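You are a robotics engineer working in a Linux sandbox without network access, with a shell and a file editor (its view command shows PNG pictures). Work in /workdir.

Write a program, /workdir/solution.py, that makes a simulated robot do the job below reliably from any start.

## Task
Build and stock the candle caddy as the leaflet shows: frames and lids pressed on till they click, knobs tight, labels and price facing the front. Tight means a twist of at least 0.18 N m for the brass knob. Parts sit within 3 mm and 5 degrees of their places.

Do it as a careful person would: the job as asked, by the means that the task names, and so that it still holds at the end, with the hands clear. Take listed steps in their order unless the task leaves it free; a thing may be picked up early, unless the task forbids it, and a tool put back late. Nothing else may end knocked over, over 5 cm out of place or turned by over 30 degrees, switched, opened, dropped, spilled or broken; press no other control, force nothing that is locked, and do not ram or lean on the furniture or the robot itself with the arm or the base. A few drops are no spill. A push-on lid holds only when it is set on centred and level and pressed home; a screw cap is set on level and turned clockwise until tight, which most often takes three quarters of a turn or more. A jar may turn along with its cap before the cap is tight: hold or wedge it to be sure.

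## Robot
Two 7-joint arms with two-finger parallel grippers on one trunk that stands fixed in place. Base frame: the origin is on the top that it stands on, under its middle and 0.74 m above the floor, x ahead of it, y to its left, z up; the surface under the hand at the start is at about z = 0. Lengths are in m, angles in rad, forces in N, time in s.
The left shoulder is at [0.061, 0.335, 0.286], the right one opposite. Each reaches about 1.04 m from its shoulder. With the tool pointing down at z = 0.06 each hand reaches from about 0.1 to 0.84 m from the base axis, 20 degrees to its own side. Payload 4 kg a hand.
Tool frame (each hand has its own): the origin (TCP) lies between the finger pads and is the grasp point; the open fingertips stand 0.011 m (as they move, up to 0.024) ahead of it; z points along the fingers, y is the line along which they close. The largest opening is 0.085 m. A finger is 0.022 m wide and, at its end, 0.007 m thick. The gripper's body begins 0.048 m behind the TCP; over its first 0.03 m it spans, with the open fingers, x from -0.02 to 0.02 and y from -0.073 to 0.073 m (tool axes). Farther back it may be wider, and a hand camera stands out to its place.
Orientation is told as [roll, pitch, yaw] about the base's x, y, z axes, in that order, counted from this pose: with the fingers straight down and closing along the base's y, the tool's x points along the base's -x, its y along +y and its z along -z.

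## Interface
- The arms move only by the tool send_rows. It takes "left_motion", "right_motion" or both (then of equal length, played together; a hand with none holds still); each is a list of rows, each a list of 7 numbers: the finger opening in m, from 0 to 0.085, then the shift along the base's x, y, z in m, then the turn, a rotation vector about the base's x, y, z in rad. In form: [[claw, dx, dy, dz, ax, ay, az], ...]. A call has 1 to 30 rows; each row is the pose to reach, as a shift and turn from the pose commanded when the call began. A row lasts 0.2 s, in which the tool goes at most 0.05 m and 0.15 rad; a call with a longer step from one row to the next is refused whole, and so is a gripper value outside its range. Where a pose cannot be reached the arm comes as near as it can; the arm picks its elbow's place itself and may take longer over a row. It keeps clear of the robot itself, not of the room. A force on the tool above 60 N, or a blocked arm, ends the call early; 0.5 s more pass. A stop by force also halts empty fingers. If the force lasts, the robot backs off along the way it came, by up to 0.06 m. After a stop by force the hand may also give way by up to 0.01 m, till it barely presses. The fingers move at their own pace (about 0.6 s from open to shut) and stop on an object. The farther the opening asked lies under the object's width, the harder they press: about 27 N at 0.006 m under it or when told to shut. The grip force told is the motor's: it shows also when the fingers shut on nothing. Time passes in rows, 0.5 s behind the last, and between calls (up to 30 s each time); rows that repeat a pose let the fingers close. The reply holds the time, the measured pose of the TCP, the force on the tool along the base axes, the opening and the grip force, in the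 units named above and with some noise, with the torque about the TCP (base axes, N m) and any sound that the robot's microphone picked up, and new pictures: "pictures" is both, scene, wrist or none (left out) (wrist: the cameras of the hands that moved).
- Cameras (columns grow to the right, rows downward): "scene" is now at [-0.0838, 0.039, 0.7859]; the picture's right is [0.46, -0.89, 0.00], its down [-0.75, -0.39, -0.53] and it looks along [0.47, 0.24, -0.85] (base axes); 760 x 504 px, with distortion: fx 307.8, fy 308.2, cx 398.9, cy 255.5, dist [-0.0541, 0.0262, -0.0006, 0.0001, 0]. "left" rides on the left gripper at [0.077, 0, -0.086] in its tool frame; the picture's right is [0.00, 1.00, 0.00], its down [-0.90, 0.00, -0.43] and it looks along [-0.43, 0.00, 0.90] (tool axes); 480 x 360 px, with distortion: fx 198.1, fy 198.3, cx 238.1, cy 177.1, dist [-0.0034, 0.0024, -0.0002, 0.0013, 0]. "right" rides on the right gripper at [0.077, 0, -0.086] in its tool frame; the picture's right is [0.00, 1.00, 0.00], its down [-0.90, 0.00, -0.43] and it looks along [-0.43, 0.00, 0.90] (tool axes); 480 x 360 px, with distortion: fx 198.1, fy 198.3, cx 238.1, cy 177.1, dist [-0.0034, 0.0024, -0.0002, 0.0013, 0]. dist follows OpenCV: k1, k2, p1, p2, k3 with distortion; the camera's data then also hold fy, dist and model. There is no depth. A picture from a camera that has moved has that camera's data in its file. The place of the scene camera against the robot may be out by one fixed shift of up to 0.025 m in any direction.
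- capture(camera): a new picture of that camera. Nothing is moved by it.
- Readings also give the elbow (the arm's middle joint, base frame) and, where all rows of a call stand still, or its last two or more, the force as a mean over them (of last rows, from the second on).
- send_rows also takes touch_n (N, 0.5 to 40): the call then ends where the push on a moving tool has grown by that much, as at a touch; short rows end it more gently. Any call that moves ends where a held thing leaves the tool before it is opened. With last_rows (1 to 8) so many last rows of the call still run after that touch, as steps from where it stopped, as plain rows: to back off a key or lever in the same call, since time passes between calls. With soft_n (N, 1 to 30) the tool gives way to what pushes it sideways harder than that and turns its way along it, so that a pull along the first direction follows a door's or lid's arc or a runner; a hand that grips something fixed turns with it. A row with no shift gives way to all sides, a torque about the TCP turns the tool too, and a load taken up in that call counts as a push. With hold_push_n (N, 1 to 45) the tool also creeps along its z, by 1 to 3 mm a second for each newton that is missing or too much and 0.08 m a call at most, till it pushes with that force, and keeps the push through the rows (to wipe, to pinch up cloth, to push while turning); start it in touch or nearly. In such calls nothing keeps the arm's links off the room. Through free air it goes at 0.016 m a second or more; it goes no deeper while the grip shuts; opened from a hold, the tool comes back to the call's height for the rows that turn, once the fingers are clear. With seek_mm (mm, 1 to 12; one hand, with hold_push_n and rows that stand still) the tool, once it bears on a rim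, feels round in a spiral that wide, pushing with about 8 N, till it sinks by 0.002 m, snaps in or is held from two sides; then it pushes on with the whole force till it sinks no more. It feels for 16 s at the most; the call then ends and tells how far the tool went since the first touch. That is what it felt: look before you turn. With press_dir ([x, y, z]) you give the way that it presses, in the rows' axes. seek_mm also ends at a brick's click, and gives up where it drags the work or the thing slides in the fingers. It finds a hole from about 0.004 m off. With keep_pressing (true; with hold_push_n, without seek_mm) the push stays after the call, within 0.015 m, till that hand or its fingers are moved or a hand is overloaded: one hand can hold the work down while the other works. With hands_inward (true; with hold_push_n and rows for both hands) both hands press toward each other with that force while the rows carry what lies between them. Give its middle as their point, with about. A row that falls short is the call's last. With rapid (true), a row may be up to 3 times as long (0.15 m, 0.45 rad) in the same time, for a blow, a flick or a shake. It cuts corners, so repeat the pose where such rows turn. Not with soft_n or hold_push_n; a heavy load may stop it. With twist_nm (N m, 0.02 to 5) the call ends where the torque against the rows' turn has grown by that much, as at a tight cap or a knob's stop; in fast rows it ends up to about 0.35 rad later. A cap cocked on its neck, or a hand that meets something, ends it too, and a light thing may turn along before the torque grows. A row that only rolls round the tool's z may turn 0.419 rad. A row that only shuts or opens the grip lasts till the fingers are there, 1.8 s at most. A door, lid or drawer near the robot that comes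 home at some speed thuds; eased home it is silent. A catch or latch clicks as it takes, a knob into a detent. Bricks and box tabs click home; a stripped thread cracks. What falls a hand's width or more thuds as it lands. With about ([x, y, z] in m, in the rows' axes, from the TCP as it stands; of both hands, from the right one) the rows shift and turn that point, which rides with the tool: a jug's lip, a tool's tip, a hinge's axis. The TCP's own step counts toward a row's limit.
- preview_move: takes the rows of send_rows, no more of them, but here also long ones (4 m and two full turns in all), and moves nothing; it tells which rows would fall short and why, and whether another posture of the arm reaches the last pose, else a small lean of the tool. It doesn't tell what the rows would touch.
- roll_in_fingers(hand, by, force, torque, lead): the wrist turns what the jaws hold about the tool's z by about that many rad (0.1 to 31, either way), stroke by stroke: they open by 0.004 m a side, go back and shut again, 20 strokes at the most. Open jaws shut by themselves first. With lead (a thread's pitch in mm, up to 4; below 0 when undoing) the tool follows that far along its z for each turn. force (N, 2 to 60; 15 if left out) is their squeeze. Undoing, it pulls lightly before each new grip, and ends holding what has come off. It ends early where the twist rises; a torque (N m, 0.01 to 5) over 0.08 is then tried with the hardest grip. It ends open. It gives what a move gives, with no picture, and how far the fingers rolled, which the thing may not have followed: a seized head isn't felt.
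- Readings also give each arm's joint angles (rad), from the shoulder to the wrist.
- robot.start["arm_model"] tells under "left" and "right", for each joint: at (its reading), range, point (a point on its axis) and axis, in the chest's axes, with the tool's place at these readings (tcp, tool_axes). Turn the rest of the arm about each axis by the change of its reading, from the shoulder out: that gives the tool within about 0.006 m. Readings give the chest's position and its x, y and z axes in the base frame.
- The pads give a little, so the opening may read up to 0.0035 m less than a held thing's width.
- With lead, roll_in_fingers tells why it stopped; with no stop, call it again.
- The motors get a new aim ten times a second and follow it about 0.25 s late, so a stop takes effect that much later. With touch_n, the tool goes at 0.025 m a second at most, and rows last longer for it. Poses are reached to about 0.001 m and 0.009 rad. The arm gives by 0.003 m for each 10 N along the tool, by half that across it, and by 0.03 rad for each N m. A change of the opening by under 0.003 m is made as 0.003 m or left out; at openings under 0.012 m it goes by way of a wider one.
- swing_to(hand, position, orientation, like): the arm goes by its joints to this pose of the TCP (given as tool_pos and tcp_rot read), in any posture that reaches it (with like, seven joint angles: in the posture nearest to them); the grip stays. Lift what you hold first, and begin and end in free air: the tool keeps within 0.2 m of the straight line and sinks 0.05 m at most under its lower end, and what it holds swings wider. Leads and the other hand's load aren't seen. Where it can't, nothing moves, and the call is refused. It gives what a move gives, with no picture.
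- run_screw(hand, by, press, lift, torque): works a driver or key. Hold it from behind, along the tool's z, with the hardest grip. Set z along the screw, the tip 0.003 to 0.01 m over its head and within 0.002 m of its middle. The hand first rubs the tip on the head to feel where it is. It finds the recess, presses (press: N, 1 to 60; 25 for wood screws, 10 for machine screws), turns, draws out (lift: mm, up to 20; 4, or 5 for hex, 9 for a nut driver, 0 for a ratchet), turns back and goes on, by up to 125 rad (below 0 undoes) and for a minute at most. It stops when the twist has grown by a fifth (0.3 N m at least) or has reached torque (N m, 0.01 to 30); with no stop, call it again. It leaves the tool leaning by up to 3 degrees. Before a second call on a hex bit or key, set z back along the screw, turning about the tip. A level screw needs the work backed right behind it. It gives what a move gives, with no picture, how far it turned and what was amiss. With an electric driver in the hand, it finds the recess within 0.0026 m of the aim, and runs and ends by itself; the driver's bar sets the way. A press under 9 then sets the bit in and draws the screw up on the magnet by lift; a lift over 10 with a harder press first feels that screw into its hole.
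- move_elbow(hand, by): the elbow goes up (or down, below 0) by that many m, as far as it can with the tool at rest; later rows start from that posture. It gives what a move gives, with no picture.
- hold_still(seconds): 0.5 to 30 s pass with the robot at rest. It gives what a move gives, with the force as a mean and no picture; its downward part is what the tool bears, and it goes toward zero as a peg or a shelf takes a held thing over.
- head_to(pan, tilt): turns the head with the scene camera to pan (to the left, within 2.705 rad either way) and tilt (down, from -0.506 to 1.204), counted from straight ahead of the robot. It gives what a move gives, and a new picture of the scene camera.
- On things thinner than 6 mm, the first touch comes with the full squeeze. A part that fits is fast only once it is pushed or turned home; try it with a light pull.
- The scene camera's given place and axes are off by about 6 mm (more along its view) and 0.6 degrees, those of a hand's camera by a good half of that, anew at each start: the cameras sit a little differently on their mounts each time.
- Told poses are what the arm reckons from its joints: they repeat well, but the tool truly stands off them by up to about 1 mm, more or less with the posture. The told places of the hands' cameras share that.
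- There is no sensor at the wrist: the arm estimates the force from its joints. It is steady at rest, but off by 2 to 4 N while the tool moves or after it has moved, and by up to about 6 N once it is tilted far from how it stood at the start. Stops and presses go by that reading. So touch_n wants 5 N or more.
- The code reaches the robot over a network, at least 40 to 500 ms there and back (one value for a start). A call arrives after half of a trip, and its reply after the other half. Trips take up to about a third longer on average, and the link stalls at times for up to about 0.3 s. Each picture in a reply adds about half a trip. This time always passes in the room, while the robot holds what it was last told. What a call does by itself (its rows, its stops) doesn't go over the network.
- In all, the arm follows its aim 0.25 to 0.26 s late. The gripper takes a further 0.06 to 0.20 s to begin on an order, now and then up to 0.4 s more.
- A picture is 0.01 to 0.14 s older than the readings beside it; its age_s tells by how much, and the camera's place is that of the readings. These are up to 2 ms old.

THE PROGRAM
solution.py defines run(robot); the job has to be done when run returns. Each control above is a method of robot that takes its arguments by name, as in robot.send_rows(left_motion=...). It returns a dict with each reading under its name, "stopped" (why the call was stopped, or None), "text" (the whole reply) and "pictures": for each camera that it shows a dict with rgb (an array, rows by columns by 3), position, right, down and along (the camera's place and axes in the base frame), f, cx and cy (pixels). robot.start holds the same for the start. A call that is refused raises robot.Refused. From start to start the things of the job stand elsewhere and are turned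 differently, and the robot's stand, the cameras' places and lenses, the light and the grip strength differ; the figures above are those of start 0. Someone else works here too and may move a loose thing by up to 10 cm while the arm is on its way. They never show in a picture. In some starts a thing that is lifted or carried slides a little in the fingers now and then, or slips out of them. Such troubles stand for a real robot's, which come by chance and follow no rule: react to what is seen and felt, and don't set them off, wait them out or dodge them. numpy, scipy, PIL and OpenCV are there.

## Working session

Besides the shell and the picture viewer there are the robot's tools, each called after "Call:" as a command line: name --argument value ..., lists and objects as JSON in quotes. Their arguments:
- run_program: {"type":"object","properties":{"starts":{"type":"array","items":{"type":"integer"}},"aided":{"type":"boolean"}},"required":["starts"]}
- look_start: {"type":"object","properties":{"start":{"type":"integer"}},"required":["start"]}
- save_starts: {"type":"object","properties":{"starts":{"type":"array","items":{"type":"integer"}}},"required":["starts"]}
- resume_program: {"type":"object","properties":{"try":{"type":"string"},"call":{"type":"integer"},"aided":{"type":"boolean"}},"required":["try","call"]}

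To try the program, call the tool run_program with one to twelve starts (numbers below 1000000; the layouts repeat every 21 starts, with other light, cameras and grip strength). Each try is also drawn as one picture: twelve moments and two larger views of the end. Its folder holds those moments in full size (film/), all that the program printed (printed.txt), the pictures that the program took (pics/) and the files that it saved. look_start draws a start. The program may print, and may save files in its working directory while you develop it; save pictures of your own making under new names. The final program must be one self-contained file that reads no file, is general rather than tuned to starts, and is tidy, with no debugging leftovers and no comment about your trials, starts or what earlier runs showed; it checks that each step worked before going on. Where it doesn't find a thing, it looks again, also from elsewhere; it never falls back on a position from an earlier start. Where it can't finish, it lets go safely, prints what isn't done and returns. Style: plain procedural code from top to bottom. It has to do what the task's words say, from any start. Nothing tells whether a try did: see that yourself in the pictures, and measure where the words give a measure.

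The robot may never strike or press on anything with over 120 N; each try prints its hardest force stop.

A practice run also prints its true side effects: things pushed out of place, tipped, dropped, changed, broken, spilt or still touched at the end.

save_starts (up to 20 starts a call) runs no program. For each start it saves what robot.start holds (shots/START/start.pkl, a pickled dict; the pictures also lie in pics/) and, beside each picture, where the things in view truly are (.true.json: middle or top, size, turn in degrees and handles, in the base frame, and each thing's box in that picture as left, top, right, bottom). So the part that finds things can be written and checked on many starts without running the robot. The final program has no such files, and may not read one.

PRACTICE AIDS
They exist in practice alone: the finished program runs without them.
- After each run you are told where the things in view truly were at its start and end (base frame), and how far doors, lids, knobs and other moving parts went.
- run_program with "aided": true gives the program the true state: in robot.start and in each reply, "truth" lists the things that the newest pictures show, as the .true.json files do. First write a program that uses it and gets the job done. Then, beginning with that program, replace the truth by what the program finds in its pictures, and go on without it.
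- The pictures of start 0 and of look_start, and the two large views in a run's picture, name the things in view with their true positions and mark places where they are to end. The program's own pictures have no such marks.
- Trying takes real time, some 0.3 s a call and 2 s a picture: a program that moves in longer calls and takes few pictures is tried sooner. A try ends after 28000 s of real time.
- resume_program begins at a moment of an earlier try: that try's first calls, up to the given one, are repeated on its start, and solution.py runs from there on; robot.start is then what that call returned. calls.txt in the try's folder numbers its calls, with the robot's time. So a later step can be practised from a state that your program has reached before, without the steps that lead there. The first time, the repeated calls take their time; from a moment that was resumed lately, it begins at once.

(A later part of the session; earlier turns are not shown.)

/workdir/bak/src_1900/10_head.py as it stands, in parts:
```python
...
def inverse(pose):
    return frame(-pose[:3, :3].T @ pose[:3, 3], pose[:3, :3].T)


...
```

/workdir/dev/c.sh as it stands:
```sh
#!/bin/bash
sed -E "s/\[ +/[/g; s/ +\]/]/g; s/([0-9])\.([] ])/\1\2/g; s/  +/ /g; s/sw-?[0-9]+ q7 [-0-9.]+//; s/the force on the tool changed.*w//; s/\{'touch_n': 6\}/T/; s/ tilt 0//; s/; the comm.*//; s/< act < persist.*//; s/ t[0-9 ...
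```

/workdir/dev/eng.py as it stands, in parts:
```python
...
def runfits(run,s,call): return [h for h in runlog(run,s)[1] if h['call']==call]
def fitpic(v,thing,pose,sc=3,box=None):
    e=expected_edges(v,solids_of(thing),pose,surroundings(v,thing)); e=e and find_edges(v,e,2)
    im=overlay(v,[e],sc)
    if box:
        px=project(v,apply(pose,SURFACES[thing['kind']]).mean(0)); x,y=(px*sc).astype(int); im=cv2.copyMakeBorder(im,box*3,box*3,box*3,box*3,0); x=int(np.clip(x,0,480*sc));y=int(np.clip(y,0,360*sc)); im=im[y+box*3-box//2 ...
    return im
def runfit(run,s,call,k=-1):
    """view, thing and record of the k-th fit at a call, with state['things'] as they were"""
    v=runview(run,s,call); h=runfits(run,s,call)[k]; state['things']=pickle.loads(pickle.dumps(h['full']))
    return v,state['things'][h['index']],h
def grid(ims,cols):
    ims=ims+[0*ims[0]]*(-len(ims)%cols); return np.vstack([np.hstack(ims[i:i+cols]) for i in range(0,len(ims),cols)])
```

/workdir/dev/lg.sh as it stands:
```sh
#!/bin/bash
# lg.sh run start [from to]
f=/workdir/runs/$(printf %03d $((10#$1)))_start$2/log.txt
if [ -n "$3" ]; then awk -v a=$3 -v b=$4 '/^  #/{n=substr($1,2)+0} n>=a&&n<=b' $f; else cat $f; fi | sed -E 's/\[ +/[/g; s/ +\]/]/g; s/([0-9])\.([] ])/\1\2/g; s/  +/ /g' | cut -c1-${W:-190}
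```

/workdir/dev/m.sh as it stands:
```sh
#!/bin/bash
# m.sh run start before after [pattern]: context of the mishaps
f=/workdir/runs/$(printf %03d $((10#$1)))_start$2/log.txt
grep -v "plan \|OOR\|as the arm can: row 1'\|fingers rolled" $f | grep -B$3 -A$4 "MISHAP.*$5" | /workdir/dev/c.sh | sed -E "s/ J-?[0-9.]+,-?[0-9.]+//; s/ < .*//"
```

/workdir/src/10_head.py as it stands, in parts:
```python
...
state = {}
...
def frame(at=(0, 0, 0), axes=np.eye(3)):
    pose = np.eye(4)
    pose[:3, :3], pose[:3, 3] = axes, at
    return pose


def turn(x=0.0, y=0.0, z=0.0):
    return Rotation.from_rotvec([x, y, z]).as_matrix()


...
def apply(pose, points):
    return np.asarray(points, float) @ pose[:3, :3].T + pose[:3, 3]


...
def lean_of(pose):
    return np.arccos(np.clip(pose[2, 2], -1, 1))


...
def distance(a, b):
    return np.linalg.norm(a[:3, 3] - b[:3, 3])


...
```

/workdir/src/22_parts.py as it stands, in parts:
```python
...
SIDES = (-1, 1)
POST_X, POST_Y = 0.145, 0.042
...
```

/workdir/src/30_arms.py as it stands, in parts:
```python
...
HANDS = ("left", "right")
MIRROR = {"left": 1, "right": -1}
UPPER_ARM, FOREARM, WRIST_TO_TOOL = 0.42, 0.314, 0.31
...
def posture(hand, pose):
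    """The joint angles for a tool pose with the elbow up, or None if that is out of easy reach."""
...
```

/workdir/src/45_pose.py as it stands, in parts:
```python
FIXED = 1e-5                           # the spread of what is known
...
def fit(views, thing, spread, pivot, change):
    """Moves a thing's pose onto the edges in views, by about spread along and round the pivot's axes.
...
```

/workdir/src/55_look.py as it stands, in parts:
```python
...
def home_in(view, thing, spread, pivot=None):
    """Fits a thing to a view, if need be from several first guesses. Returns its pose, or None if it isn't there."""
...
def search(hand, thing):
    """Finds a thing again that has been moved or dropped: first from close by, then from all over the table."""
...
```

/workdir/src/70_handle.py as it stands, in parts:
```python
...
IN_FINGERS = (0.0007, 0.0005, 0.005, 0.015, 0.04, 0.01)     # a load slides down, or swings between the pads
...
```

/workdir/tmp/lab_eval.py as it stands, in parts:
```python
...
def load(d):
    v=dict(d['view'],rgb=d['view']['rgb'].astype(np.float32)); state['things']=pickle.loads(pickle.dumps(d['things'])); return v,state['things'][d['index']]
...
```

```bash
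cd /workdir && sed -n 19,30p runs/035_start45/calls.txt | cut -c1-330; ls runs/035_start45/ runs/035_start45/film; python3 - <<'EOF'
exec(open('dev/eng.py').read())
ims=[]
for run,s,call,k in ((35,42,309,-1),(35,42,326,-1),(35,42,306,-1)):
    v,t,h=runfit(run,s,call,k)
    P=h['result'] if h['result'] is not None else h['start']
    ims.append(fitpic(v,t,P,4,420))
cv2.imwrite('tmp/a.png',grid(ims,3))
EOF
```

```text
19 43.5 s swing_to
20 48.6 s send_rows
21 50.5 s send_rows
22 52.3 s send_rows
23 54.5 s send_rows
24 55.5 s send_rows
25 57.8 s send_rows
26 58.7 s send_rows
27 61.2 s send_rows
28 63.5 s send_rows
29 65.6 s send_rows
30 66.9 s hold_still
runs/035_start45/:
calls.txt
film
film.png
log.txt
pics
printed.txt
solution.py
states
views.pkl

runs/035_start45/film:
00_0s.png
01_49s.png
02_99s.png
03_141s.png
04_204s.png
05_286s.png
06_441s.png
07_613s.png
08_757s.png
09_937s.png
10_1213s.png
11_1410s.png
```

View /workdir/tmp/a.png

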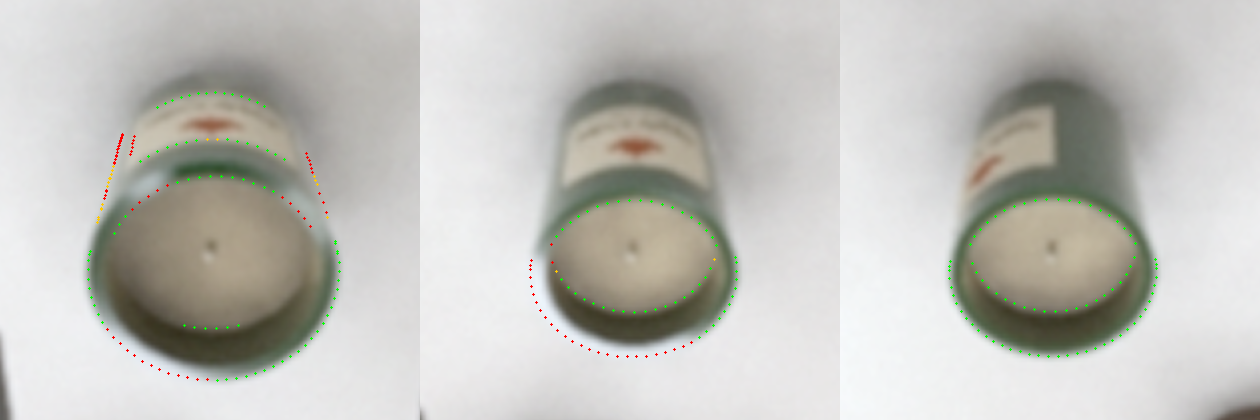

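```bash
cd /workdir && cat > tmp/q.py <<'EOF'
import re,glob,collections
rows=[]
for f in sorted(glob.glob('runs/02[5-9]_*/log.txt')+glob.glob('runs/03*_*/log.txt')):
    for l in open(f):
        m=re.match(r'\s+fit@(\d+) (.*?) (HELD )?(NONE )?q([\d.]+) n(\d+) .*ERR (\S+) (\S+) (\S+) yaw (\S+) tilt (\d+)',l)
        if m:
            e=(float(m[7])**2+float(m[8])**2)**.5
            rows.append((m[2].split()[-1],bool(m[3]),float(m[5]),int(m[6]),e,int(m[11]),f[5:-8],m[1]))
print(len(rows))
for k in sorted({r[0] for r in rows}):
    R=[r for r in rows if r[0]==k]
    good=[r for r in R if r[4]<3.5 and r[5]<15]; bad=[r for r in R if not(r[4]<3.5 and r[5]<15)]
    print(k,len(R),'good lowest',[(r[2],r[3])+(('H',) if r[1] else ()) for r in sorted(good,key=lambda r:r[2])[:9]])
    print('    bad highest',[(r[2],r[3],round(r[4]),r[5]) for r in sorted(bad,key=lambda r:-r[2])[:9]])
EOF
python3 tmp/q.py
```

```text
5464
bar 157 good lowest [(0.66, 100, 'H'), (0.66, 89), (0.67, 122), (0.68, 87), (0.72, 68, 'H'), (0.72, 174), (0.73, 111), (0.74, 88, 'H'), (0.77, 58, 'H')]
    bad highest [(0.91, 155, 6, 0), (0.86, 153, 6, 0), (0.86, 157, 6, 0), (0.85, 150, 5, 0), (0.85, 148, 6, 0), (0.84, 150, 6, 0), (0.83, 154, 6, 0), (0.83, 145, 6, 0), (0.82, 145, 6, 0)]
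base 1019 good lowest [(0.46, 115), (0.48, 121), (0.48, 122), (0.49, 138), (0.5, 140), (0.57, 33), (0.63, 281), (0.63, 281), (0.64, 283)]
    bad highest [(1.0, 381, 7, 0), (1.0, 498, 6, 0), (1.0, 490, 7, 0), (1.0, 228, 5, 0), (1.0, 322, 5, 0), (1.0, 478, 4, 0), (1.0, 314, 4, 0), (1.0, 466, 4, 0), (1.0, 285, 5, 0)]
candle 2091 good lowest [(0.0, 0), (0.0, 0), (0.36, 25), (0.43, 33), (0.44, 27), (0.46, 66), (0.49, 83), (0.51, 85), (0.52, 86)]
    bad highest [(1.0, 16, 4, 0), (0.95, 40, 9, 0), (0.93, 39, 31, 90), (0.93, 39, 32, 90), (0.93, 39, 31, 90), (0.93, 39, 31, 90), (0.93, 39, 31, 90), (0.91, 39, 31, 90), (0.91, 39, 31, 90)]
frame 360 good lowest [(0.0, 0), (0.0, 0), (0.0, 0), (0.0, 0), (0.0, 0), (0.0, 0), (0.0, 0), (0.0, 0), (0.0, 0)]
    bad highest [(1.0, 22, 4, 0), (1.0, 21, 4, 0), (0.96, 22, 4, 0), (0.95, 21, 4, 0), (0.95, 21, 4, 0), (0.95, 21, 4, 0), (0.95, 21, 4, 0), (0.95, 19, 4, 0), (0.94, 15, 4, 0)]
knob 466 good lowest [(0.0, 0), (0.5, 17), (0.58, 26), (0.61, 23), (0.65, 30), (0.65, 34), (0.68, 21, 'H'), (0.69, 24), (0.7, 37)]
    bad highest [(0.75, 18, 13, 90), (0.4, 19, 6, 0), (0.4, 19, 7, 0), (0.0, 0, 57, 0), (0.0, 0, 57, 0), (0.0, 0, 280, 0), (0.0, 0, 280, 0), (0.0, 0, 280, 0), (0.0, 0, 280, 0)]
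lid 855 good lowest [(0.56, 41), (0.56, 43), (0.59, 48), (0.59, 47), (0.59, 45), (0.6, 29, 'H'), (0.6, 42), (0.61, 51), (0.65, 50)]
    bad highest [(1.0, 66, 97, 0), (1.0, 74, 108, 0), (1.0, 77, 107, 0), (1.0, 73, 106, 0), (1.0, 72, 143, 0), (1.0, 43, 229, 0), (1.0, 71, 112, 0), (1.0, 77, 112, 0), (1.0, 79, 157, 0)]
sign 176 good lowest [(0.0, 0), (0.0, 0), (0.0, 0), (0.0, 0), (0.0, 0), (0.81, 109), (0.81, 99), (0.82, 98, 'H'), (0.83, 91)]
    bad highest [(1.0, 95, 4, 11), (0.99, 111, 4, 0), (0.99, 111, 4, 0), (0.99, 111, 4, 0), (0.99, 111, 4, 0), (0.99, 111, 4, 0), (0.94, 150, 4, 0)]
tier 340 good lowest [(0.63, 361), (0.71, 394), (0.74, 361), (0.74, 397), (0.76, 394, 'H'), (0.77, 437), (0.78, 478), (0.78, 381), (0.79, 94)]
    bad highest [(1.0, 35, 4, 0)]
```

View /workdir/runs/035_start45/film/01_49s.png

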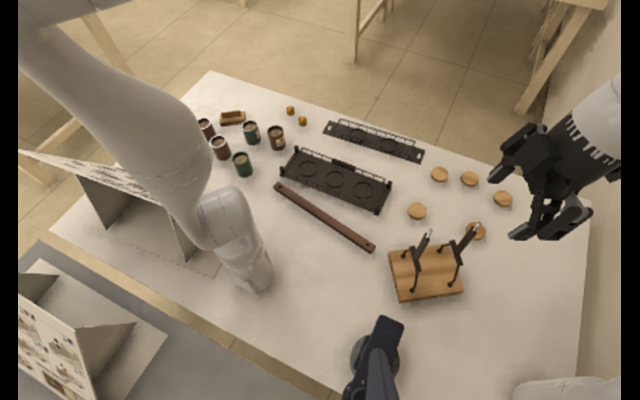

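```bash
cd /workdir && cat >> tmp/q.py <<'EOF'
print()
for r in sorted(rows,key=lambda r:(r[0],r[2])):
    if 0.25<r[2]<0.58: print(r[0],'H' if r[1] else '',r[2],r[3],'err',round(r[4],1),r[5],r[6],r[7],end=' | ')
EOF
python3 tmp/q.py | tail -1; echo; python3 - <<'EOF'
exec(open('dev/eng.py').read())
import pickle
state.update(stops=[],tall=np.zeros((0,3)))
state["shoulder"] = {hand: np.array([0.06, MIRROR[hand] * 0.33, 0.286]) for hand in HANDS}
def elbow(h,P):
    q=posture(h,P)
    if q is None: return None
    return state['shoulder'][h]+turn(z=-MIRROR[h]*q[0])@turn(y=q[1])@(0,0,UPPER_ARM)
for f in sorted(glob.glob('runs/03[15]_start*')):
    V=pickle.load(open(f+'/views.pkl','rb'))[0]
    E=[elbow('right',v['tool']) for v in V if v['hand']=='right']; E=np.array([e for e in E if e is not None])
    L=[elbow('left',v['tool']) for v in V if v['hand']=='left']; L=np.array([e for e in L if e is not None])
    print(f[5:],E[E[:,1].argmin()].round(2),'left',L[L[:,0].argmin()].round(2))
EOF
grep -l "leant" runs/*/log.txt; grep -n "swing_to\|#2[01] " runs/035_start45/log.txt | head -5 | cut -c1-200
```

```text
base  0.46 115 err 0.6 0 035_start47 680 | base  0.48 121 err 3.4 0 035_start47 646 | base  0.48 122 err 3.3 0 035_start47 663 | base  0.49 125 err 3.9 0 035_start47 575 | base  0.49 138 err 0.5 0 035_start47 603 | base  0.5 140 err 0.6 0 035_start47 708 | base  0.57 33 err 0.8 0 027_start15 445 | candle  0.26 6 err 71.9 90 027_start13 268 | candle  0.26 6 err 54.2 90 027_start13 338 | candle  0.26 6 err 71.2 90 027_start13 410 | candle  0.26 6 err 53.6 90 027_start13 560 | candle  0.26 6 err 53.5 90 027_start13 606 | candle  0.28 8 err 51.2 90 027_start11 527 | candle  0.3 7 err 51.7 90 027_start11 189 | candle  0.3 9 err 80.2 0 031_start36 316 | candle  0.33 9 err 64.8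 0 025_start3 77 | candle  0.35 8 err 53.7 90 027_start13 706 | candle  0.36 25 err 2.1 0 031_start27 139 | candle  0.37 27 err 4.8 0 035_start40 89 | candle  0.43 33 err 3.2 0 027_start8 79 | candle  0.44 27 err 3.0 0 035_start46 251 | candle  0.46 66 err 1.7 0 035_start46 207 | candle  0.49 83 err 0.7 0 035_start42 329 | candle  0.51 85 err 0.6 0 035_start42 309 | candle  0.52 86 err 0.3 0 025_start3 479 | candle  0.52 86 err 0.7 0 035_start42 348 | candle  0.53 88 err 0.3 0 025_start3 326 | candle  0.53 90 err 0.5 0 035_start42 367 | candle  0.54 83 err 0.8 0 031_start23 144 | candle  0.55 86 err 0.6 0 027_start14 283 | candle  0.55 101 err 0.4 0 029_start16 136 | candle  0.55 24 err 1.6 0 031_start23 93 | candle  0.55 107 err 1.1 0 035_start42 104 | candle  0.56 43 err 0.5 0 027_start15 278 | candle  0.56 109 err 0.2 0 027_start8 101 | candle  0.56 109 err 0.6 0 031_start28 111 | candle  0.57 93 err 1.0 0 025_start6 128 | frame  0.29 10 err 0.6 1 027_start15 440 | frame  0.32 36 err 52.9 0 025_start1 227 | knob  0.4 19 err 6.3 0 035_start46 207 | knob  0.4 19 err 6.8 0 035_start46 226 | knob  0.5 17 err 1.8 0 026_start0 71 | lid  0.56 41 err 2.0 1 031_start27 316 | lid  0.56 43 err 0.7 0 035_start42 227 | lid  0.57 41 err 143.8 0 031_start26 167 | 
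031_start22 [ 0.13 -0.19  0.68] left [-0.03  0.36  0.7 ]
031_start23 [ 0.12 -0.14  0.66] left [-0.05  0.34  0.69]
031_start26 [ 0.22 -0.19  0.65] left [0.06 0.33 0.71]
031_start27 [ 0.18 -0.2   0.67] left [-0.07  0.34  0.69]
031_start28 [ 0.2  -0.18  0.65] left [0.01 0.34 0.7 ]
031_start31 [ 0.15 -0.19  0.67] left [-0.01  0.32  0.7 ]
031_start32 [ 0.17 -0.19  0.67] left [-0.01  0.36  0.7 ]
031_start33 [ 0.31 -0.14  0.57] left [0.06 0.33 0.71]
031_start34 [ 0.14 -0.19  0.67] left [-0.06  0.38  0.69]
031_start36 [ 0.19 -0.16  0.65] left [-0.05  0.31  0.69]
031_start37 [ 0.19 -0.18  0.65] left [0.06 0.33 0.71]
031_start38 [ 0.17 -0.16  0.65] left [-0.02  0.35  0.7 ]
035_start40 [ 0.17 -0.1   0.62] left [-0.02  0.3   0.7 ]
035_start42 [ 0.14 -0.17  0.66] left [0.02 0.34 0.7 ]
035_start43 [ 0.14 -0.19  0.67] left [-0.02  0.35  0.7 ]
035_start44 [ 0.2  -0.19  0.66] left [0.04 0.33 0.71]
035_start45 [ 0.18 -0.15  0.65] left [0.05 0.34 0.71]
035_start46 [ 0.21 -0.19  0.65] left [-0.03  0.33  0.7 ]
035_start47 [ 0.21 -0.15  0.63] left [0.03 0.33 0.71]
035_start48 [ 0.17 -0.2   0.67] left [-0.02  0.35  0.7 ]
035_start51 [ 0.16 -0.19  0.67] left [0.01 0.34 0.7 ]
035_start52 [ 0.16 -0.18  0.67] left [-0.08  0.32  0.68]
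035_start56 [ 0.18 -0.1   0.61] left [-0.01  0.31  0.7 ]
035_start57 [ 0.19 -0.16  0.65] left [-0.01  0.31  0.7 ]
runs/030_start17/log.txt
runs/035_start45/log.txt
2:  #2 t9 r swing_to  p[ 419.9 -329.9  659.9] F[-1.  2. -1.] gap85.2 sw8 q7 0.00 J0.1,0.0
28:  #18 t40 l swing_to  p[255.  633.7 659.9] F[ 2.  2. -1.] gap85.2 sw-10 q7 -0.01 J-0.9,0.1
29:  #19 t44 r swing_to  p[281.5  26.8 380.3] F[ 1.  0. -1.] gap85.2 sw6 q7 0.00 J1.0,0.0
30:  #20 t49 r 21  p[218.5 -74.8 379.8] F[ 1. -1.  1.] gap85.2 sw7 q7 -1.76 J0.8,0.1
31:  #21 t50 r 17  p[219.8 -72.5 371.2] F[-0.  2. -0.] gap85.2 sw10 q7 -2.24 J0.8,0.0 STOP the arm was blocked (upper arm on something o
```

```bash
cd /workdir && dev/lg.sh 35 46 200 300 | grep -v "OOR\|plan \|^ #" | dev/c.sh | head -50; dev/m.sh 35 52 5 4 slipped | head -30
```

```text
 fit@204 brown candle q1.00 n79 x1 moved [0.5 0.7 0] [-0 -0 -0] at [440.6 557.5 0] ERR 0.6 1.5 0.0 yaw -24.0
 front@204 True turned 24.1 off camera -24 ERR 0.6 1.5 0.0 yaw 0.1
 - fetch
 fit@207 knob NONE q0.40 n19 x17 moved [-2.9 -4.5 0] [-0 -0 0] at [537.1 511.5 0] ERR 6.1 1.5 0.0 yaw 0.0
 fit@207 knob q0.94 n32 x1 moved [-0.5 0.6 0] [0 -0 -0] at [480.7 524.3 -0] ERR 0.7 2.3 -0.0 yaw 0.0
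 fit@207 green candle q0.71 n27 x17 moved [-1.4 -4.1 0] [-0 0 0] at [378.6 579.9 0] ERR -0.4 1.9 0.0 yaw 70.0
 fit@207 brown candle NONE q0.46 n66 x17 moved [-0.2 0.4 0] [0 0 -0] at [440.2 557.7 0] ERR 0.2 1.7 0.0 yaw 0.1
!!! MISHAP ('the brown candle is not where it was',) call 207 sight < approach < fetch < take_up < bring < install 
 - search
 fit@210 brown candle q0.93 n27 x1 moved [0.4 -1.4 -0] [0 -0 -0] at [441.5 556.3 0] ERR 1.5 0.3 0.0 yaw 0.1
 - examine brown candle 3 [441.5 556.3 0] [0 0 24.1]
 examined@219 (0, 0) q0.86 n231 | (1, 0) q0.24 n63 -> [440.3 556.8 0] [0 0 24.1] 18s
 TRUE middle err [0.3 0.8 0.3] yaw 24.0
 - find_front
 fit@223 brown candle q0.99 n66 x1 moved [0.2 0.2 -0] [-0 -0 0] at [440.5 557.1 0] ERR 0.5 1.1 0.0 yaw 0.1
 front@223 True turned -0.9 off camera -1 ERR 0.5 1.1 0.0 yaw -0.8
 - fetch
 fit@226 knob NONE q0.40 n19 x17 moved [-2.4 -4.4 0] [-0 -0 0] at [537.6 511.6 0] ERR 6.6 1.6 0.0 yaw 0.0
 fit@226 knob q0.88 n30 x17 moved [0.3 -0 0] [0 -0 -0] at [480.9 524.3 -0] ERR 0.9 2.3 -0.0 yaw 0.0
 fit@226 green candle q0.74 n25 x17 moved [0.1 -0.2 -0] [-0 -0 -0] at [378.7 579.7 0] ERR -0.3 1.7 0.0 yaw 70.0
 fit@226 brown candle q0.59 n70 x17 moved [0.3 0.5 0] [-0 0 -0] at [440.5 557.7 0] ERR 0.5 1.7 0.0 yaw -0.8
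 fit@230 brown candle q0.72 n143 x5 moved [-0.3 0.3 0] [-0 0 0] at [440.2 557.8 0] ERR 0.2 1.8 0.0 yaw -0.8
 - set_down
 fit@234 brown candle HELD q0.95 n148 x1 moved [0.7 -0.9 -0.9] [5 3 -0] at [383.4 132.2 52.5] ERR -0.6 0.2 0.5 yaw -0.9
 front@234 True turned 0.4 off camera -0 ERR -0.6 0.2 0.5 yaw -0.5
 fit@234 base q0.98 n423 x1 moved [0.2 0.4 -0] [-0 0 -1] at [350.6 209.6 -0] ERR 0.0 0.2 -0.0 yaw -0.8
 - let_go
 - inspect
 fit@240 brown candle q0.92 n69 x5 moved [0.2 -0 0] [-0 -0 0] at [382.7 131.1 11.7] ERR -0.3 0.1 -0.3 yaw 0.2
 front@240 True turned -0.3 off camera -0 ERR -0.3 0.1 -0.3 yaw -0.1
== install green candle call 240 real 460 cpu 48
 - find_front
 fit@243 green candle q1.00 n80 x1 moved [0.6 -0.7 0] [-0 -0 -0] at [379.4 579.1 0] ERR 0.4 1.1 0.0 yaw 70.0
 front@243 False turned -68.0 off camera 68 ERR 0.4 1.1 0.0 yaw 2.0
 fit@248 green candle q0.94 n74 x4 moved [0 0 0] [-0 -0 -0] at [379.4 579.1 0] ERR 0.4 1.1 0.0 yaw 2.0
 front@248 True turned -1.5 off camera 2 ERR 0.4 1.1 0.0 yaw 0.5
 - fetch
 fit@251 brown candle NONE q0.44 n27 x17 moved [-0.5 -5.3 0] [0 -0 0] at [387.5 682.7 0] ERR 2.5 1.7 0.0 yaw -93.0
 fit@251 green candle q0.97 n104 x1 moved [0.6 0.2 0] [0 0 -0] at [379.8 578.6 0] ERR 0.8 0.6 0.0 yaw 0.5
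 fit@255 green candle q0.92 n110 x5 moved [0.3 0.3 0] [0 0 -0] at [380.2 578.5 0] ERR 1.2 0.5 0.0 yaw 0.5
 - set_down
 fit@260 green candle HELD q0.96 n88 x1 moved [-0.2 -0.5 -1.7] [-3 -5 0] at [349.6 209.8 53.1] ERR -0.4 -0.2 2.1 yaw 0.4
 front@260 True turned -0.0 off camera -30 ERR -0.4 -0.2 2.1 yaw 0.3
 fit@260 base q0.95 n430 x1 moved [-0 0 0] [-0 -0 -1] at [350.5 209.5 -0] ERR 0.0 0.2 -0.0 yaw -0.8
 - let_go
 - inspect
 fit@266 green candle q0.89 n63 x5 moved [0.6 0.9 0] [-0 0 -0] at [349.5 209.7 11.7] ERR -0.5 -0.3 -0.3 yaw 0.2
 front@266 True turned 1.1 off camera -31 ERR -0.5 -0.3 -0.3 yaw 1.3
== install brown candle call 266 real 515 cpu 52
 - find_front
 #487 l 1 p[493.8 577.2 27.6] F[1 -1 0] gap25.6 
 fit@489 knob q1.00 n30 x1 moved [0.2 0.6 0] [-0 -0 0] at [493.8 577.6 0] ERR -0.2 1.6 0.0 yaw 0.0
 #490 l 4 p[493.5 576.8 97.7] F[2 0 -1] gap25.6 
 - set_down
 #491 l 21 p[427.3 466.1 319.1] F[1 0 1] gap16.3  STOP the held thing left the tool
!!! MISHAP ('the knob has slipped out',) call 491 follow
 #493 l 3 p[427 465.6 369.5] F[0 -2 -1] gap16.3 
 - search
 #494 l 4 p[488.9 440.1 308] F[0 -0 -1] gap16.3 
 fit@496 knob NONE q0.00 n0 x17 moved [0 0 0] [0 0 0] at [426.9 466.4 0] ERR -93.1 59.4 5.0 yaw 0.0 tilt 90
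--
 #520 l 4 p[510.3 414.1 99.5] F[1 2 -2] gap25.6 
 - set_down
 #521 l 7 p[538.2 220.5 99.4] F[1 0 -0] gap25.6 
 #522 l 7 p[479.7 20.4 98.8] F[2 0 -1] gap25.6 
 #523 l 6 p[407.5 -81.7 94] F[2 1 1] gap17.3  STOP the held thing left the tool
!!! MISHAP ('the knob has slipped out',) call 523 follow
 #525 l 3 p[407.4 -81.7 144.1] F[2 -1 3] gap17.3 
 - search
 #526 l 7 p[336.4 14.2 308.7] F[3 -0 2] gap17.3 
 #527 l 10 p[441.6 -4.9 308.4] F[0 1 -0] gap17.3 
```

```bash
cd /workdir && grep -n "MISHAP" runs/035_start46/log.txt | cut -c1-120; dev/lg.sh 35 46 268 400 | grep -v "OOR\|plan \|^ #" | dev/c.sh | head -48
```

```text
95:!!! MISHAP ('the brown candle is not where it was',) call 88 sight < approach < fetch < take_up < bring < install < a
158:!!! MISHAP ('the brown candle is nowhere to be seen',) call 184 search < recover < persist < run
186:!!! MISHAP ('the brown candle is not where it was',) call 207 sight < approach < fetch < take_up < bring < install <
 fit@273 brown candle q0.96 n75 x1 moved [0.6 0.9 -0] [-0 -0 0] at [261.7 637.2 -0] ERR -0.3 1.2 -0.0 yaw 32.0
 front@273 True turned -32.3 off camera 30 ERR -0.3 1.2 -0.0 yaw -0.3
 - fetch
 fit@276 green candle q0.98 n49 x1 moved [-1.9 -1.7 -0] [0 -0 0] at [226.1 534.3 -0] ERR -0.9 1.3 -0.0 yaw -74.0
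 fit@276 brown candle q0.69 n108 x17 moved [0.1 0.5 0] [-0 -0 0] at [261.3 636.8 -0] ERR -0.7 0.8 -0.0 yaw -0.3
 fit@280 brown candle q0.79 n134 x5 moved [1.6 -0.5 0] [-0 -0 0] at [260.2 638 0] ERR -0.8 0.0 0.0 yaw -0.3
 - set_down
 fit@284 brown candle HELD q0.94 n131 x1 moved [0.4 -0.1 -0.5] [1 6 -0] at [318.6 288.2 51.6] ERR 0.6 0.2 0.6 yaw -0.9
 front@284 True turned 0.3 off camera -1 ERR 0.6 0.2 0.6 yaw -0.6
 fit@284 base q0.99 n371 x1 moved [-0.4 0.3 -0] [0 -0 0] at [350.4 209 -0] ERR -0.1 -0.3 -0.0 yaw -0.8
 - let_go
 - inspect
 fit@291 brown candle q0.90 n62 x5 moved [-0.1 0.5 0] [-0 -0 -0] at [317.8 287.4 11.7] ERR -0.2 -0.6 -0.3 yaw -0.8
 front@291 True turned -0.1 off camera -0 ERR -0.2 -0.6 -0.3 yaw -0.8
== install lid call 291 real 568 cpu 54
 - fetch
 fit@294 lid q1.00 n75 x1 moved [-4.8 4.4 -0] [-0 -0 0] at [367.2 -7.6 -0] ERR -112.8 0.4 -0.0 yaw 0.0
 fit@298 lid q0.99 n84 x1 moved [0.8 0.5 0] [0 0 -0] at [366.8 -6.9 0] ERR -113.2 1.1 0.0 yaw 0.0
 - set_down
 fit@302 lid HELD q1.00 n83 x1 moved [1 -0.3 -0.3] [4 -9 0] at [383.4 131 104.1] ERR -142.6 67.0 104.1 yaw 0.0
 fit@302 brown candle q0.89 n41 x5 moved [0.2 -0.6 0] [-0 -0 0] at [383 131 11.7] ERR 0.0 -0.0 -0.3 yaw -0.1
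 - let_go
 - inspect
 fit@308 lid q1.00 n47 x1 moved [-0.1 0.8 0] [0 -0 -0] at [382.3 130.6 68.2] ERR -143.7 66.6 68.2 yaw 0.0
 - press_lid
 - face_front
 - find_front
 fit@315 brown candle q0.99 n100 x1 moved [-0.4 0.1 0] [-0 0 0] at [383.1 130.5 11.7] ERR 0.1 -0.5 -0.3 yaw -0.1
 front@315 True turned -0.3 off camera 1 ERR 0.1 -0.5 -0.3 yaw -0.4
== install lid call 315 real 607 cpu 56
 - fetch
 fit@318 lid q1.00 n50 x1 moved [-8.7 3.9 0] [-0 0 0] at [479.3 -8.1 0] ERR -0.7 -0.1 0.0 yaw 0.0
 fit@318 lid q1.00 n75 x1 moved [-6.7 3.6 -0] [-0 -0 -0] at [525.3 63.6 -0] ERR -0.7 -0.4 -0.0 yaw 0.0
 fit@322 lid q0.99 n83 x1 moved [0.9 0.4 0] [0 -0 -0] at [524.5 64.2 0] ERR -0.5 -0.8 0.0 yaw 0.0
 - set_down
 fit@326 lid HELD q1.00 n64 x1 moved [0.5 -0.3 -0.7] [-0 -13 0] at [350.1 209.6 104.1] ERR -0.9 -0.4 0.1 yaw 0.0
 fit@326 green candle q0.98 n48 x1 moved [0.1 -0.4 0] [-0 0 0] at [349.8 209.4 11.7] ERR -0.2 -0.6 -0.3 yaw 1.4
 - let_go
 - inspect
 fit@332 lid q1.00 n48 x1 moved [0 -0.6 0] [0 -0 -0] at [350.3 209.6 68.2] ERR -0.7 -0.4 -1.8 yaw 0.0
 - press_lid
 - face_front
 - find_front
 fit@339 green candle q0.99 n98 x1 moved [-0.5 -1.4 -0] [-0 0 -0] at [351.2 209.5 11.7] ERR 0.2 0.5 -0.3 yaw 1.4
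 front@339 True turned -1.6 off camera 1 ERR 0.2 0.5 -0.3 yaw -0.2
== install lid call 339 real 648 cpu 57
 - fetch
 fit@342 lid q1.00 n77 x1 moved [0.1 0 0] [0 -0 0] at [479.4 -8.1 0] ERR -0.6 -0.1 0.0 yaw 0.0
```

```bash
cd /workdir && dev/lg.sh 35 46 80 204 | grep -v "OOR\|plan \|^ #" | dev/c.sh | head -48
```

```text
 fit@60 base q1.00 n229 x1 moved [2.6 -2.3 9.7] [4 -2 0] at [349.7 213.2 9.7] ERR -0.9 3.9 9.7 yaw -0.2
 fit@63 base q0.97 n402 x8 moved [7.7 -7 2.8] [4 -6 -2] at [352 219.8 2.8] ERR 1.5 10.5 2.8 yaw -0.3
 fit@66 base q1.00 n440 x4 moved [-5 -7.9 7] [1 -2 -1] at [357.8 208.4 7] ERR 7.2 -0.9 7.0 yaw -0.3
 fit@70 base q0.97 n342 x12 moved [-10 2.5 3.8] [-12 5 -3] at [350.2 199.7 3.8] ERR -0.4 -9.6 3.9 yaw -0.4
 fit@73 base q0.91 n344 x29 moved [-0.8 8.2 2.7] [-10 3 -2] at [341.4 206 2.7] ERR -9.2 -3.3 2.7 yaw -0.3
 fit@76 base q1.00 n227 x1 moved [-4.2 -1.8 9.4] [0 -2 0] at [351.9 206.8 9.4] ERR 1.3 -2.5 9.4 yaw -0.2
 fit@79 base q0.98 n290 x1 moved [-2 1 9.3] [-0 -1 0] at [348.4 207.6 9.3] ERR -2.1 -1.6 9.3 yaw -0.2
 fit@82 base q0.97 n294 x3 moved [0.9 1.8 9.3] [4 3 1] at [346.6 210.1 9.3] ERR -4.0 0.8 9.3 yaw -0.2
 mount left [-1.3 4.3 9.6] [0.2 0 0.5] base [351 209.5 -0] [0 -0 112.3] ERR 0.5 0.2 -0.0 yaw -0.7
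== install brown candle call 82 real 166 cpu 17
 - find_front
 fit@85 brown candle q1.00 n79 x1 moved [-3 0.4 0] [-0 -0 -0] at [405 476.4 0] ERR 1.0 1.4 0.0 yaw -31.0
 front@85 True turned 31.0 off camera -31 ERR 1.0 1.4 0.0 yaw 0.0
 - fetch
 fit@88 knob q0.95 n41 x2 moved [-6.8 -4.3 -0] [0 0 0] at [481.2 523.7 -0] ERR 1.2 1.7 -0.0 yaw 0.0
 fit@88 brown candle NONE q0.00 n0 x17 moved [0 0 0] [0 0 0] at [405 476.4 0] ERR -35.0 -79.6 0.0 yaw 7.0
!!! MISHAP ('the brown candle is not where it was',) call 88 sight < approach < fetch < take_up < bring < install 
 - search
 fit@91 brown candle NONE q0.00 n0 x17 moved [0 0 0] [0 0 0] at [405 476.4 0] ERR -35.0 -79.6 0.0 yaw 7.0
 - examine brown candle 2 [444 568 0] [0 0 0]
 examined@100 (0, 0) q0.17 n43 | (1, 0) q0.15 n37 -> None 20s
 fit@104 brown candle NONE q0.00 n0 x17 moved [0 0 0] [0 0 0] at [405 476.4 0] ERR -35.0 -79.6 0.0 yaw 7.0
 - examine brown candle 2 [617.7 234.3 23.4] [-108 90 0]
 examined@119 (1, 0) q0.13 n30 | (0, 0) q0.09 n23 -> None 30s
 fit@125 brown candle NONE q0.00 n0 x17 moved [0 0 0] [0 0 0] at [405 476.4 0] ERR -35.0 -79.6 0.0 yaw 7.0
 fit@140 brown candle NONE q0.00 n0 x17 moved [0 0 0] [0 0 0] at [405 476.4 0] ERR -35.0 -79.6 0.0 yaw 7.0
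 fit@152 brown candle NONE q0.00 n0 x17 moved [0 0 0] [0 0 0] at [405 476.4 0] ERR -35.0 -79.6 0.0 yaw 7.0
 TEXT ['left hand out of reach, approached as far as the arm can: row 1']
 fit@169 brown candle NONE q0.00 n0 x17 moved [0 0 0] [0 0 0] at [405 476.4 0] ERR -35.0 -79.6 0.0 yaw 7.0
 - examine brown candle 1 [380.5 -416.7 23.4] [-156 90 0]
 examined@184 (1, 0) q0.14 n26 -> None 27s
!!! MISHAP ('the brown candle is nowhere to be seen',) call 184 search < recover < persist < run
 - search
 fit@190 brown candle NONE q0.00 n0 x17 moved [0 0 0] [0 0 0] at [405 476.4 0] ERR -35.0 -79.6 0.0 yaw 7.0
 - examine brown candle 5 [444 560 0] [0 0 0]
 TEXT ['left hand out of reach, approached as far as the arm can: row 1']
 examined@201 (0, 0) q0.76 n196 | (1, 0) q0.15 n41 -> [440.1 556.8 0] [0 0 -0] 23s
 TRUE middle err [0.1 0.8 0.3] yaw 24.0
 - find_front
 fit@204 brown candle q1.00 n79 x1 moved [0.5 0.7 0] [-0 -0 -0] at [440.6 557.5 0] ERR 0.6 1.5 0.0 yaw -24.0
 front@204 True turned 24.1 off camera -24 ERR 0.6 1.5 0.0 yaw 0.1
 - fetch
```

```bash
cd /workdir && cat > tmp/s2.py <<'EOF'
exec(open('dev/eng.py').read())
import re
def perched(P):
    return [P]+[P@frame((s*POST_X,0,0),turn(y=s*0.095))@frame((-s*POST_X,0,0)) for s in SIDES]
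ims=[]
for f in sorted(glob.glob('runs/03[15]_start*')):
    run,s=int(f[5:8]),int(f.split('start')[1])
    L=open(f+'/log.txt').read()
    m=re.search(r'- inspect\n\s+fit@(\d+) bar',L)
    if not m: continue
    v,t,h=runfit(run,s,int(m[1]))
    out=[]
    for P in perched(h['start']):
        t['pose']=P
        R=[fit([v],t,(0.002,0.002,0.001,0.01,0.01,0.01),P,np.r_[st,0,0,0,0]) for st in 0.003*np.array([(0, 0), (1, 0), (-1, 0), (0, 1), (0, -1)])]
        r=max(R,key=lambda r:r[1]*r[2]); out.append(f"q{r[1]:.2f} n{r[2]} tilt {lean_of(r[0]):.3f}")
        if s==47: ims.append(fitpic(v,t,r[0],1)[:, 120:360])
    print(run,s,'grip x',(inverse(h['start'])@v['tool'])[0,3].round(2),' | '.join(out))
cv2.imwrite('tmp/a.png',cv2.resize(grid(ims,3),None,fx=1.7,fy=1.7))
EOF
python3 tmp/s2.py
```

```text
31 22 grip x 0.05 q0.95 n143 tilt 0.003 | q0.73 n127 tilt 0.075 | q0.52 n95 tilt 0.080
31 23 grip x 0.05 q0.98 n103 tilt 0.001 | q0.68 n86 tilt 0.095 | q0.74 n68 tilt 0.087
31 26 grip x -0.09 q0.98 n161 tilt 0.003 | q0.45 n80 tilt 0.093 | q0.66 n123 tilt 0.092
31 27 grip x 0.05 q1.00 n100 tilt 0.006 | q0.72 n96 tilt 0.094 | q0.80 n74 tilt 0.092
31 28 grip x -0.05 q0.99 n163 tilt 0.009 | q0.42 n81 tilt 0.090 | q0.81 n157 tilt 0.079
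31 31 grip x -0.1 q0.97 n167 tilt 0.003 | q0.49 n89 tilt 0.089 | q0.65 n133 tilt 0.079
31 32 grip x 0.05 q0.99 n156 tilt 0.010 | q0.80 n139 tilt 0.086 | q0.54 n87 tilt 0.084
31 33 grip x -0.06 q0.96 n164 tilt 0.005 | q0.41 n75 tilt 0.097 | q0.63 n127 tilt 0.098
31 34 grip x 0.06 q0.98 n150 tilt 0.006 | q0.71 n132 tilt 0.090 | q0.45 n81 tilt 0.100
31 36 grip x -0.06 q0.96 n152 tilt 0.006 | q0.40 n73 tilt 0.101 | q0.70 n128 tilt 0.088
31 37 grip x -0.06 q0.98 n153 tilt 0.007 | q0.40 n73 tilt 0.095 | q0.66 n130 tilt 0.091
31 38 grip x -0.05 q0.99 n155 tilt 0.011 | q0.54 n76 tilt 0.095 | q0.83 n154 tilt 0.080
35 40 grip x -0.06 q0.93 n153 tilt 0.007 | q0.42 n76 tilt 0.106 | q0.59 n118 tilt 0.089
35 42 grip x -0.06 q0.97 n155 tilt 0.006 | q0.38 n70 tilt 0.101 | q0.63 n121 tilt 0.092
35 44 grip x 0.05 q0.98 n104 tilt 0.003 | q0.67 n82 tilt 0.091 | q0.81 n83 tilt 0.085
35 45 grip x -0.06 q0.95 n160 tilt 0.004 | q0.43 n74 tilt 0.098 | q0.69 n132 tilt 0.090
35 46 grip x -0.06 q0.92 n149 tilt 0.009 | q0.46 n87 tilt 0.096 | q0.74 n125 tilt 0.091
35 47 grip x -0.11 q0.83 n64 tilt 0.006 | q1.00 n84 tilt 0.106 | q0.40 n44 tilt 0.086
35 51 grip x 0.05 q0.98 n153 tilt 0.010 | q0.74 n137 tilt 0.090 | q0.45 n83 tilt 0.093
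35 52 grip x -0.1 q0.95 n159 tilt 0.002 | q0.47 n82 tilt 0.093 | q0.65 n121 tilt 0.093
35 56 grip x 0.05 q0.96 n94 tilt 0.002 | q0.71 n87 tilt 0.099 | q0.85 n80 tilt 0.087
35 57 grip x -0.06 q0.96 n156 tilt 0.010 | q0.40 n71 tilt 0.098 | q0.62 n120 tilt 0.096
```

View /workdir/tmp/a.png

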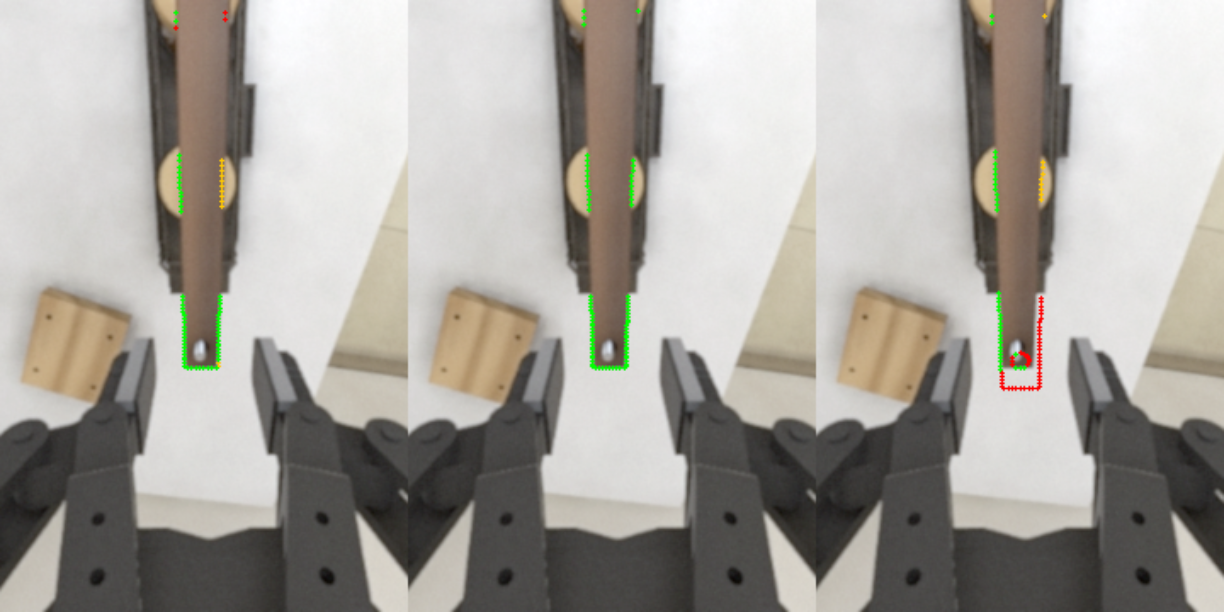

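```bash
cd /workdir && cat > tmp/s3.py <<'EOF'
exec(open('dev/eng.py').read())
import re
def tr(v,name,P):
    T=[t for t in v['truth'] if t['name']==name]
    return np.array(T[0]['centre']) if T else None
E=[]
for f in sorted(glob.glob('runs/027_start*')+glob.glob('runs/03[15]_start*')):
    run,s=int(f[5:8]),int(f.split('start')[1])
    if not os.path.exists(f+'/views.pkl'): continue
    L=open(f+'/log.txt').read()
    m=re.search(r'fit@(\d+) sign q[^\n]*\n(?:(?!fit@).*\n)+?\s+fit@(\d+) sign q[^\n]*\n(?:(?!fit@).*\n)+?\s+fit@(\d+) sign HELD',L[L.rfind('== install sign'):][::1]) if '== install sign' in L else None
    if not m: continue
    a,b,c=map(int,m.groups())
    try:
        va,_,_=runfit(run,s,a); vc,tc,hc=runfit(run,s,c,0); hb_=runfits(run,s,c)[1]; vb,t,hb=runfit(run,s,b)
    except Exception as e: print(f,e); continue
    if distance(va['tool'],vb['tool'])>0.09: continue
    P1=hb['result']; P2,q,n=fit([va,vb],t,(0.002,0.002,0.002,FIXED,FIXED,0.01),t['pose'],np.zeros(6))
    out=[]
    vc,tc,hc=runfit(run,s,c,0)
    base=next(x for x in state['things'] if x['kind']=='base'); nrm=base['pose'][:3,1]
    ts,tb=tr(vc,'chalk price sign',0),tr(vc,'caddy base',0)
    for P,spread in ((P1,IN_FINGERS),(P2,IN_FINGERS),(P2,(0.0003,0.0005,0.005,0.015,0.01,0.01))):
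        tc['pose']=vc['tool']@inverse(vb['tool'])@P
        H=home_in(vc,tc,spread,hc['pivot'])
        out.append((apply(H,(0,0,0.017))-ts)@nrm*1000); out.append((apply(H,(0,0,0))-ts)@nrm*1000)
    tc['pose']=H
    B1=hb_['result']; B2=home_in(vc,base,(0.002,0.002,0.002,FIXED,FIXED,0.01),hb_['pivot'])
    eb=[(apply(B,(0,-0.007,0))-tb)@nrm*1000 for B in (B1,B2)]
    E.append(out+eb); print(run,s,f'dz {1000*(P2[2,3]-0.006):.1f} q{q:.2f}',np.round(out,1),'base',np.round(eb,1),f'bz {1000*B2[2,3]:.1f}')
E=np.array(E)
for k in range(6): print(k,'rel fixed',(E[:,k]-E[:,6]).mean().round(2),(E[:,k]-E[:,6]).std().round(2),'rel free',(E[:,k]-E[:,7]).mean().round(2),(E[:,k]-E[:,7]).std().round(2))
EOF
python3 tmp/s3.py
```

```text
Traceback (most recent call last):
  File "/workdir/tmp/s3.py", line 26, in <module>
    out.append((apply(H,(0,0,0.017))-ts)@nrm*1000); out.append((apply(H,(0,0,0))-ts)@nrm*1000)
                ~~~~~^^^^^^^^^^^^^^^
  File "/workdir/src/10_head.py", line 39, in apply
    return np.asarray(points, float) @ pose[:3, :3].T + pose[:3, 3]
                                       ~~~~^^^^^^^^
TypeError: 'NoneType' object is not subscriptable
```

```bash
cd /workdir && python3 - <<'EOF'
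s=open('tmp/s3.py').read()
s=s.replace("H=home_in(vc,tc,spread,hc['pivot'])\n","H=home_in(vc,tc,spread,hc['pivot']); H=tc['pose'] if H is None else H\n").replace("sorted(glob.glob('runs/027_start*')+","sorted(")
s=s.replace("eb=[","B2=B1 if B2 is None else B2\n    eb=[")
open('tmp/s3.py','w').write(s)
EOF
python3 tmp/s3.py
```

```text
31 23 dz -1.1 q0.88 [-0.3 -0.3  0.4  0.4  0.4  0.4] base [0.9 0.5] bz 0.6
31 28 dz -0.9 q0.86 [-1.2 -1.2 -0.5 -0.5 -0.5 -0.5] base [-0.3 -0.3] bz 0.2
31 31 dz -1.4 q0.91 [-0.5 -0.5  0.7  0.7  0.7  0.7] base [ 0. -0.] bz 0.6
31 33 dz -0.8 q0.86 [2.5 2.9 2.8 3.2 2.7 3. ] base [-0.1 -1.2] bz 0.5
31 37 dz -0.8 q0.92 [1.8 1.9 2.4 2.6 2.4 2.6] base [ 0.3 -0. ] bz 0.6
31 38 dz -0.5 q0.92 [0.1 0.1 0.4 0.4 0.4 0.4] base [-0.7 -1.5] bz 0.3
35 40 dz -0.7 q0.91 [-0.6 -0.6 -0.  -0.  -0.  -0. ] base [-0.5 -0.5] bz -0.0
35 42 dz -0.9 q0.83 [-0.1 -0.1  0.5  0.5  0.5  0.5] base [-0.  -1.1] bz 1.0
35 44 dz -0.8 q0.91 [0.7 0.9 1.1 1.2 1.  1.1] base [-0.  -0.6] bz 0.4
35 45 dz -1.7 q0.91 [ 0.9  1.3 -0.6 -0.6 -0.6 -0.6] base [-0.6 -0.5] bz -0.3
35 46 dz 0.0 q0.92 [1.2 0.9 1.1 0.9 1.1 0.9] base [0.6 0.7] bz -0.4
35 52 dz -0.7 q0.92 [1.  1.1 1.6 1.6 1.6 1.6] base [ 0.3 -0.7] bz 0.4
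35 56 dz 0.6 q0.87 [4.7 5.3 4.2 4.7 1.1 1.1] base [ 0.1 -0.2] bz 0.5
35 57 dz -0.1 q0.91 [0.6 0.7 0.6 0.7 0.6 0.7] base [-0.9 -1. ] bz 0.0
0 rel fixed 0.85 1.45 rel free 1.22 1.56
1 rel fixed 0.96 1.62 rel free 1.33 1.72
2 rel fixed 1.12 1.2 rel free 1.5 1.39
3 rel fixed 1.19 1.37 rel free 1.56 1.55
4 rel fixed 0.89 0.85 rel free 1.26 1.11
5 rel fixed 0.91 0.94 rel free 1.29 1.19
```

```bash
cd /workdir && python3 - <<'EOF'
s=open('tmp/s3.py').read()
s=s.replace("        H=home_in(","        if P is P1: print('   start diff',(1000*(tc['pose']-hc['start'])[:3,3]).round(1),a,b,c,'logged',((apply(hc['result'],(0,0,0))-ts)@nrm*1000).round(1),'start',((apply(hc['start'],(0,0,0))-ts)@nrm*1000).round(1))\n        H=home_in(")
open('tmp/s4.py','w').write(s)
EOF
python3 tmp/s4.py | grep -B1 " 56 \| 33 \| 37 \| 46 \| 52 "
```

```text
   start diff [  0.6   0.2 -70.5] 515 518 527 logged 1.6 start 1.6
31 33 dz -0.8 q0.86 [2.5 2.9 2.8 3.2 2.7 3. ] base [-0.1 -1.2] bz 0.5
   start diff [  0.1   0.  -70.4] 605 611 621 logged 2.2 start 2.0
31 37 dz -0.8 q0.92 [1.8 1.9 2.4 2.6 2.4 2.6] base [ 0.3 -0. ] bz 0.6
--
   start diff [  2.7  -0.9 -70.1] 783 789 798 logged 3.0 start 3.1
35 46 dz 0.0 q0.92 [1.2 0.9 1.1 0.9 1.1 0.9] base [0.6 0.7] bz -0.4
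   start diff [  1.3  -0.8 -69.8] 638 641 649 logged 2.5 start 2.4
35 52 dz -0.7 q0.92 [1.  1.1 1.6 1.6 1.6 1.6] base [ 0.3 -0.7] bz 0.4
   start diff [  0.4  -0.4 -69.8] 539 542 551 logged 1.0 start 2.1
35 56 dz 0.6 q0.87 [4.7 5.3 4.2 4.7 1.1 1.1] base [ 0.1 -0.2] bz 0.5
```

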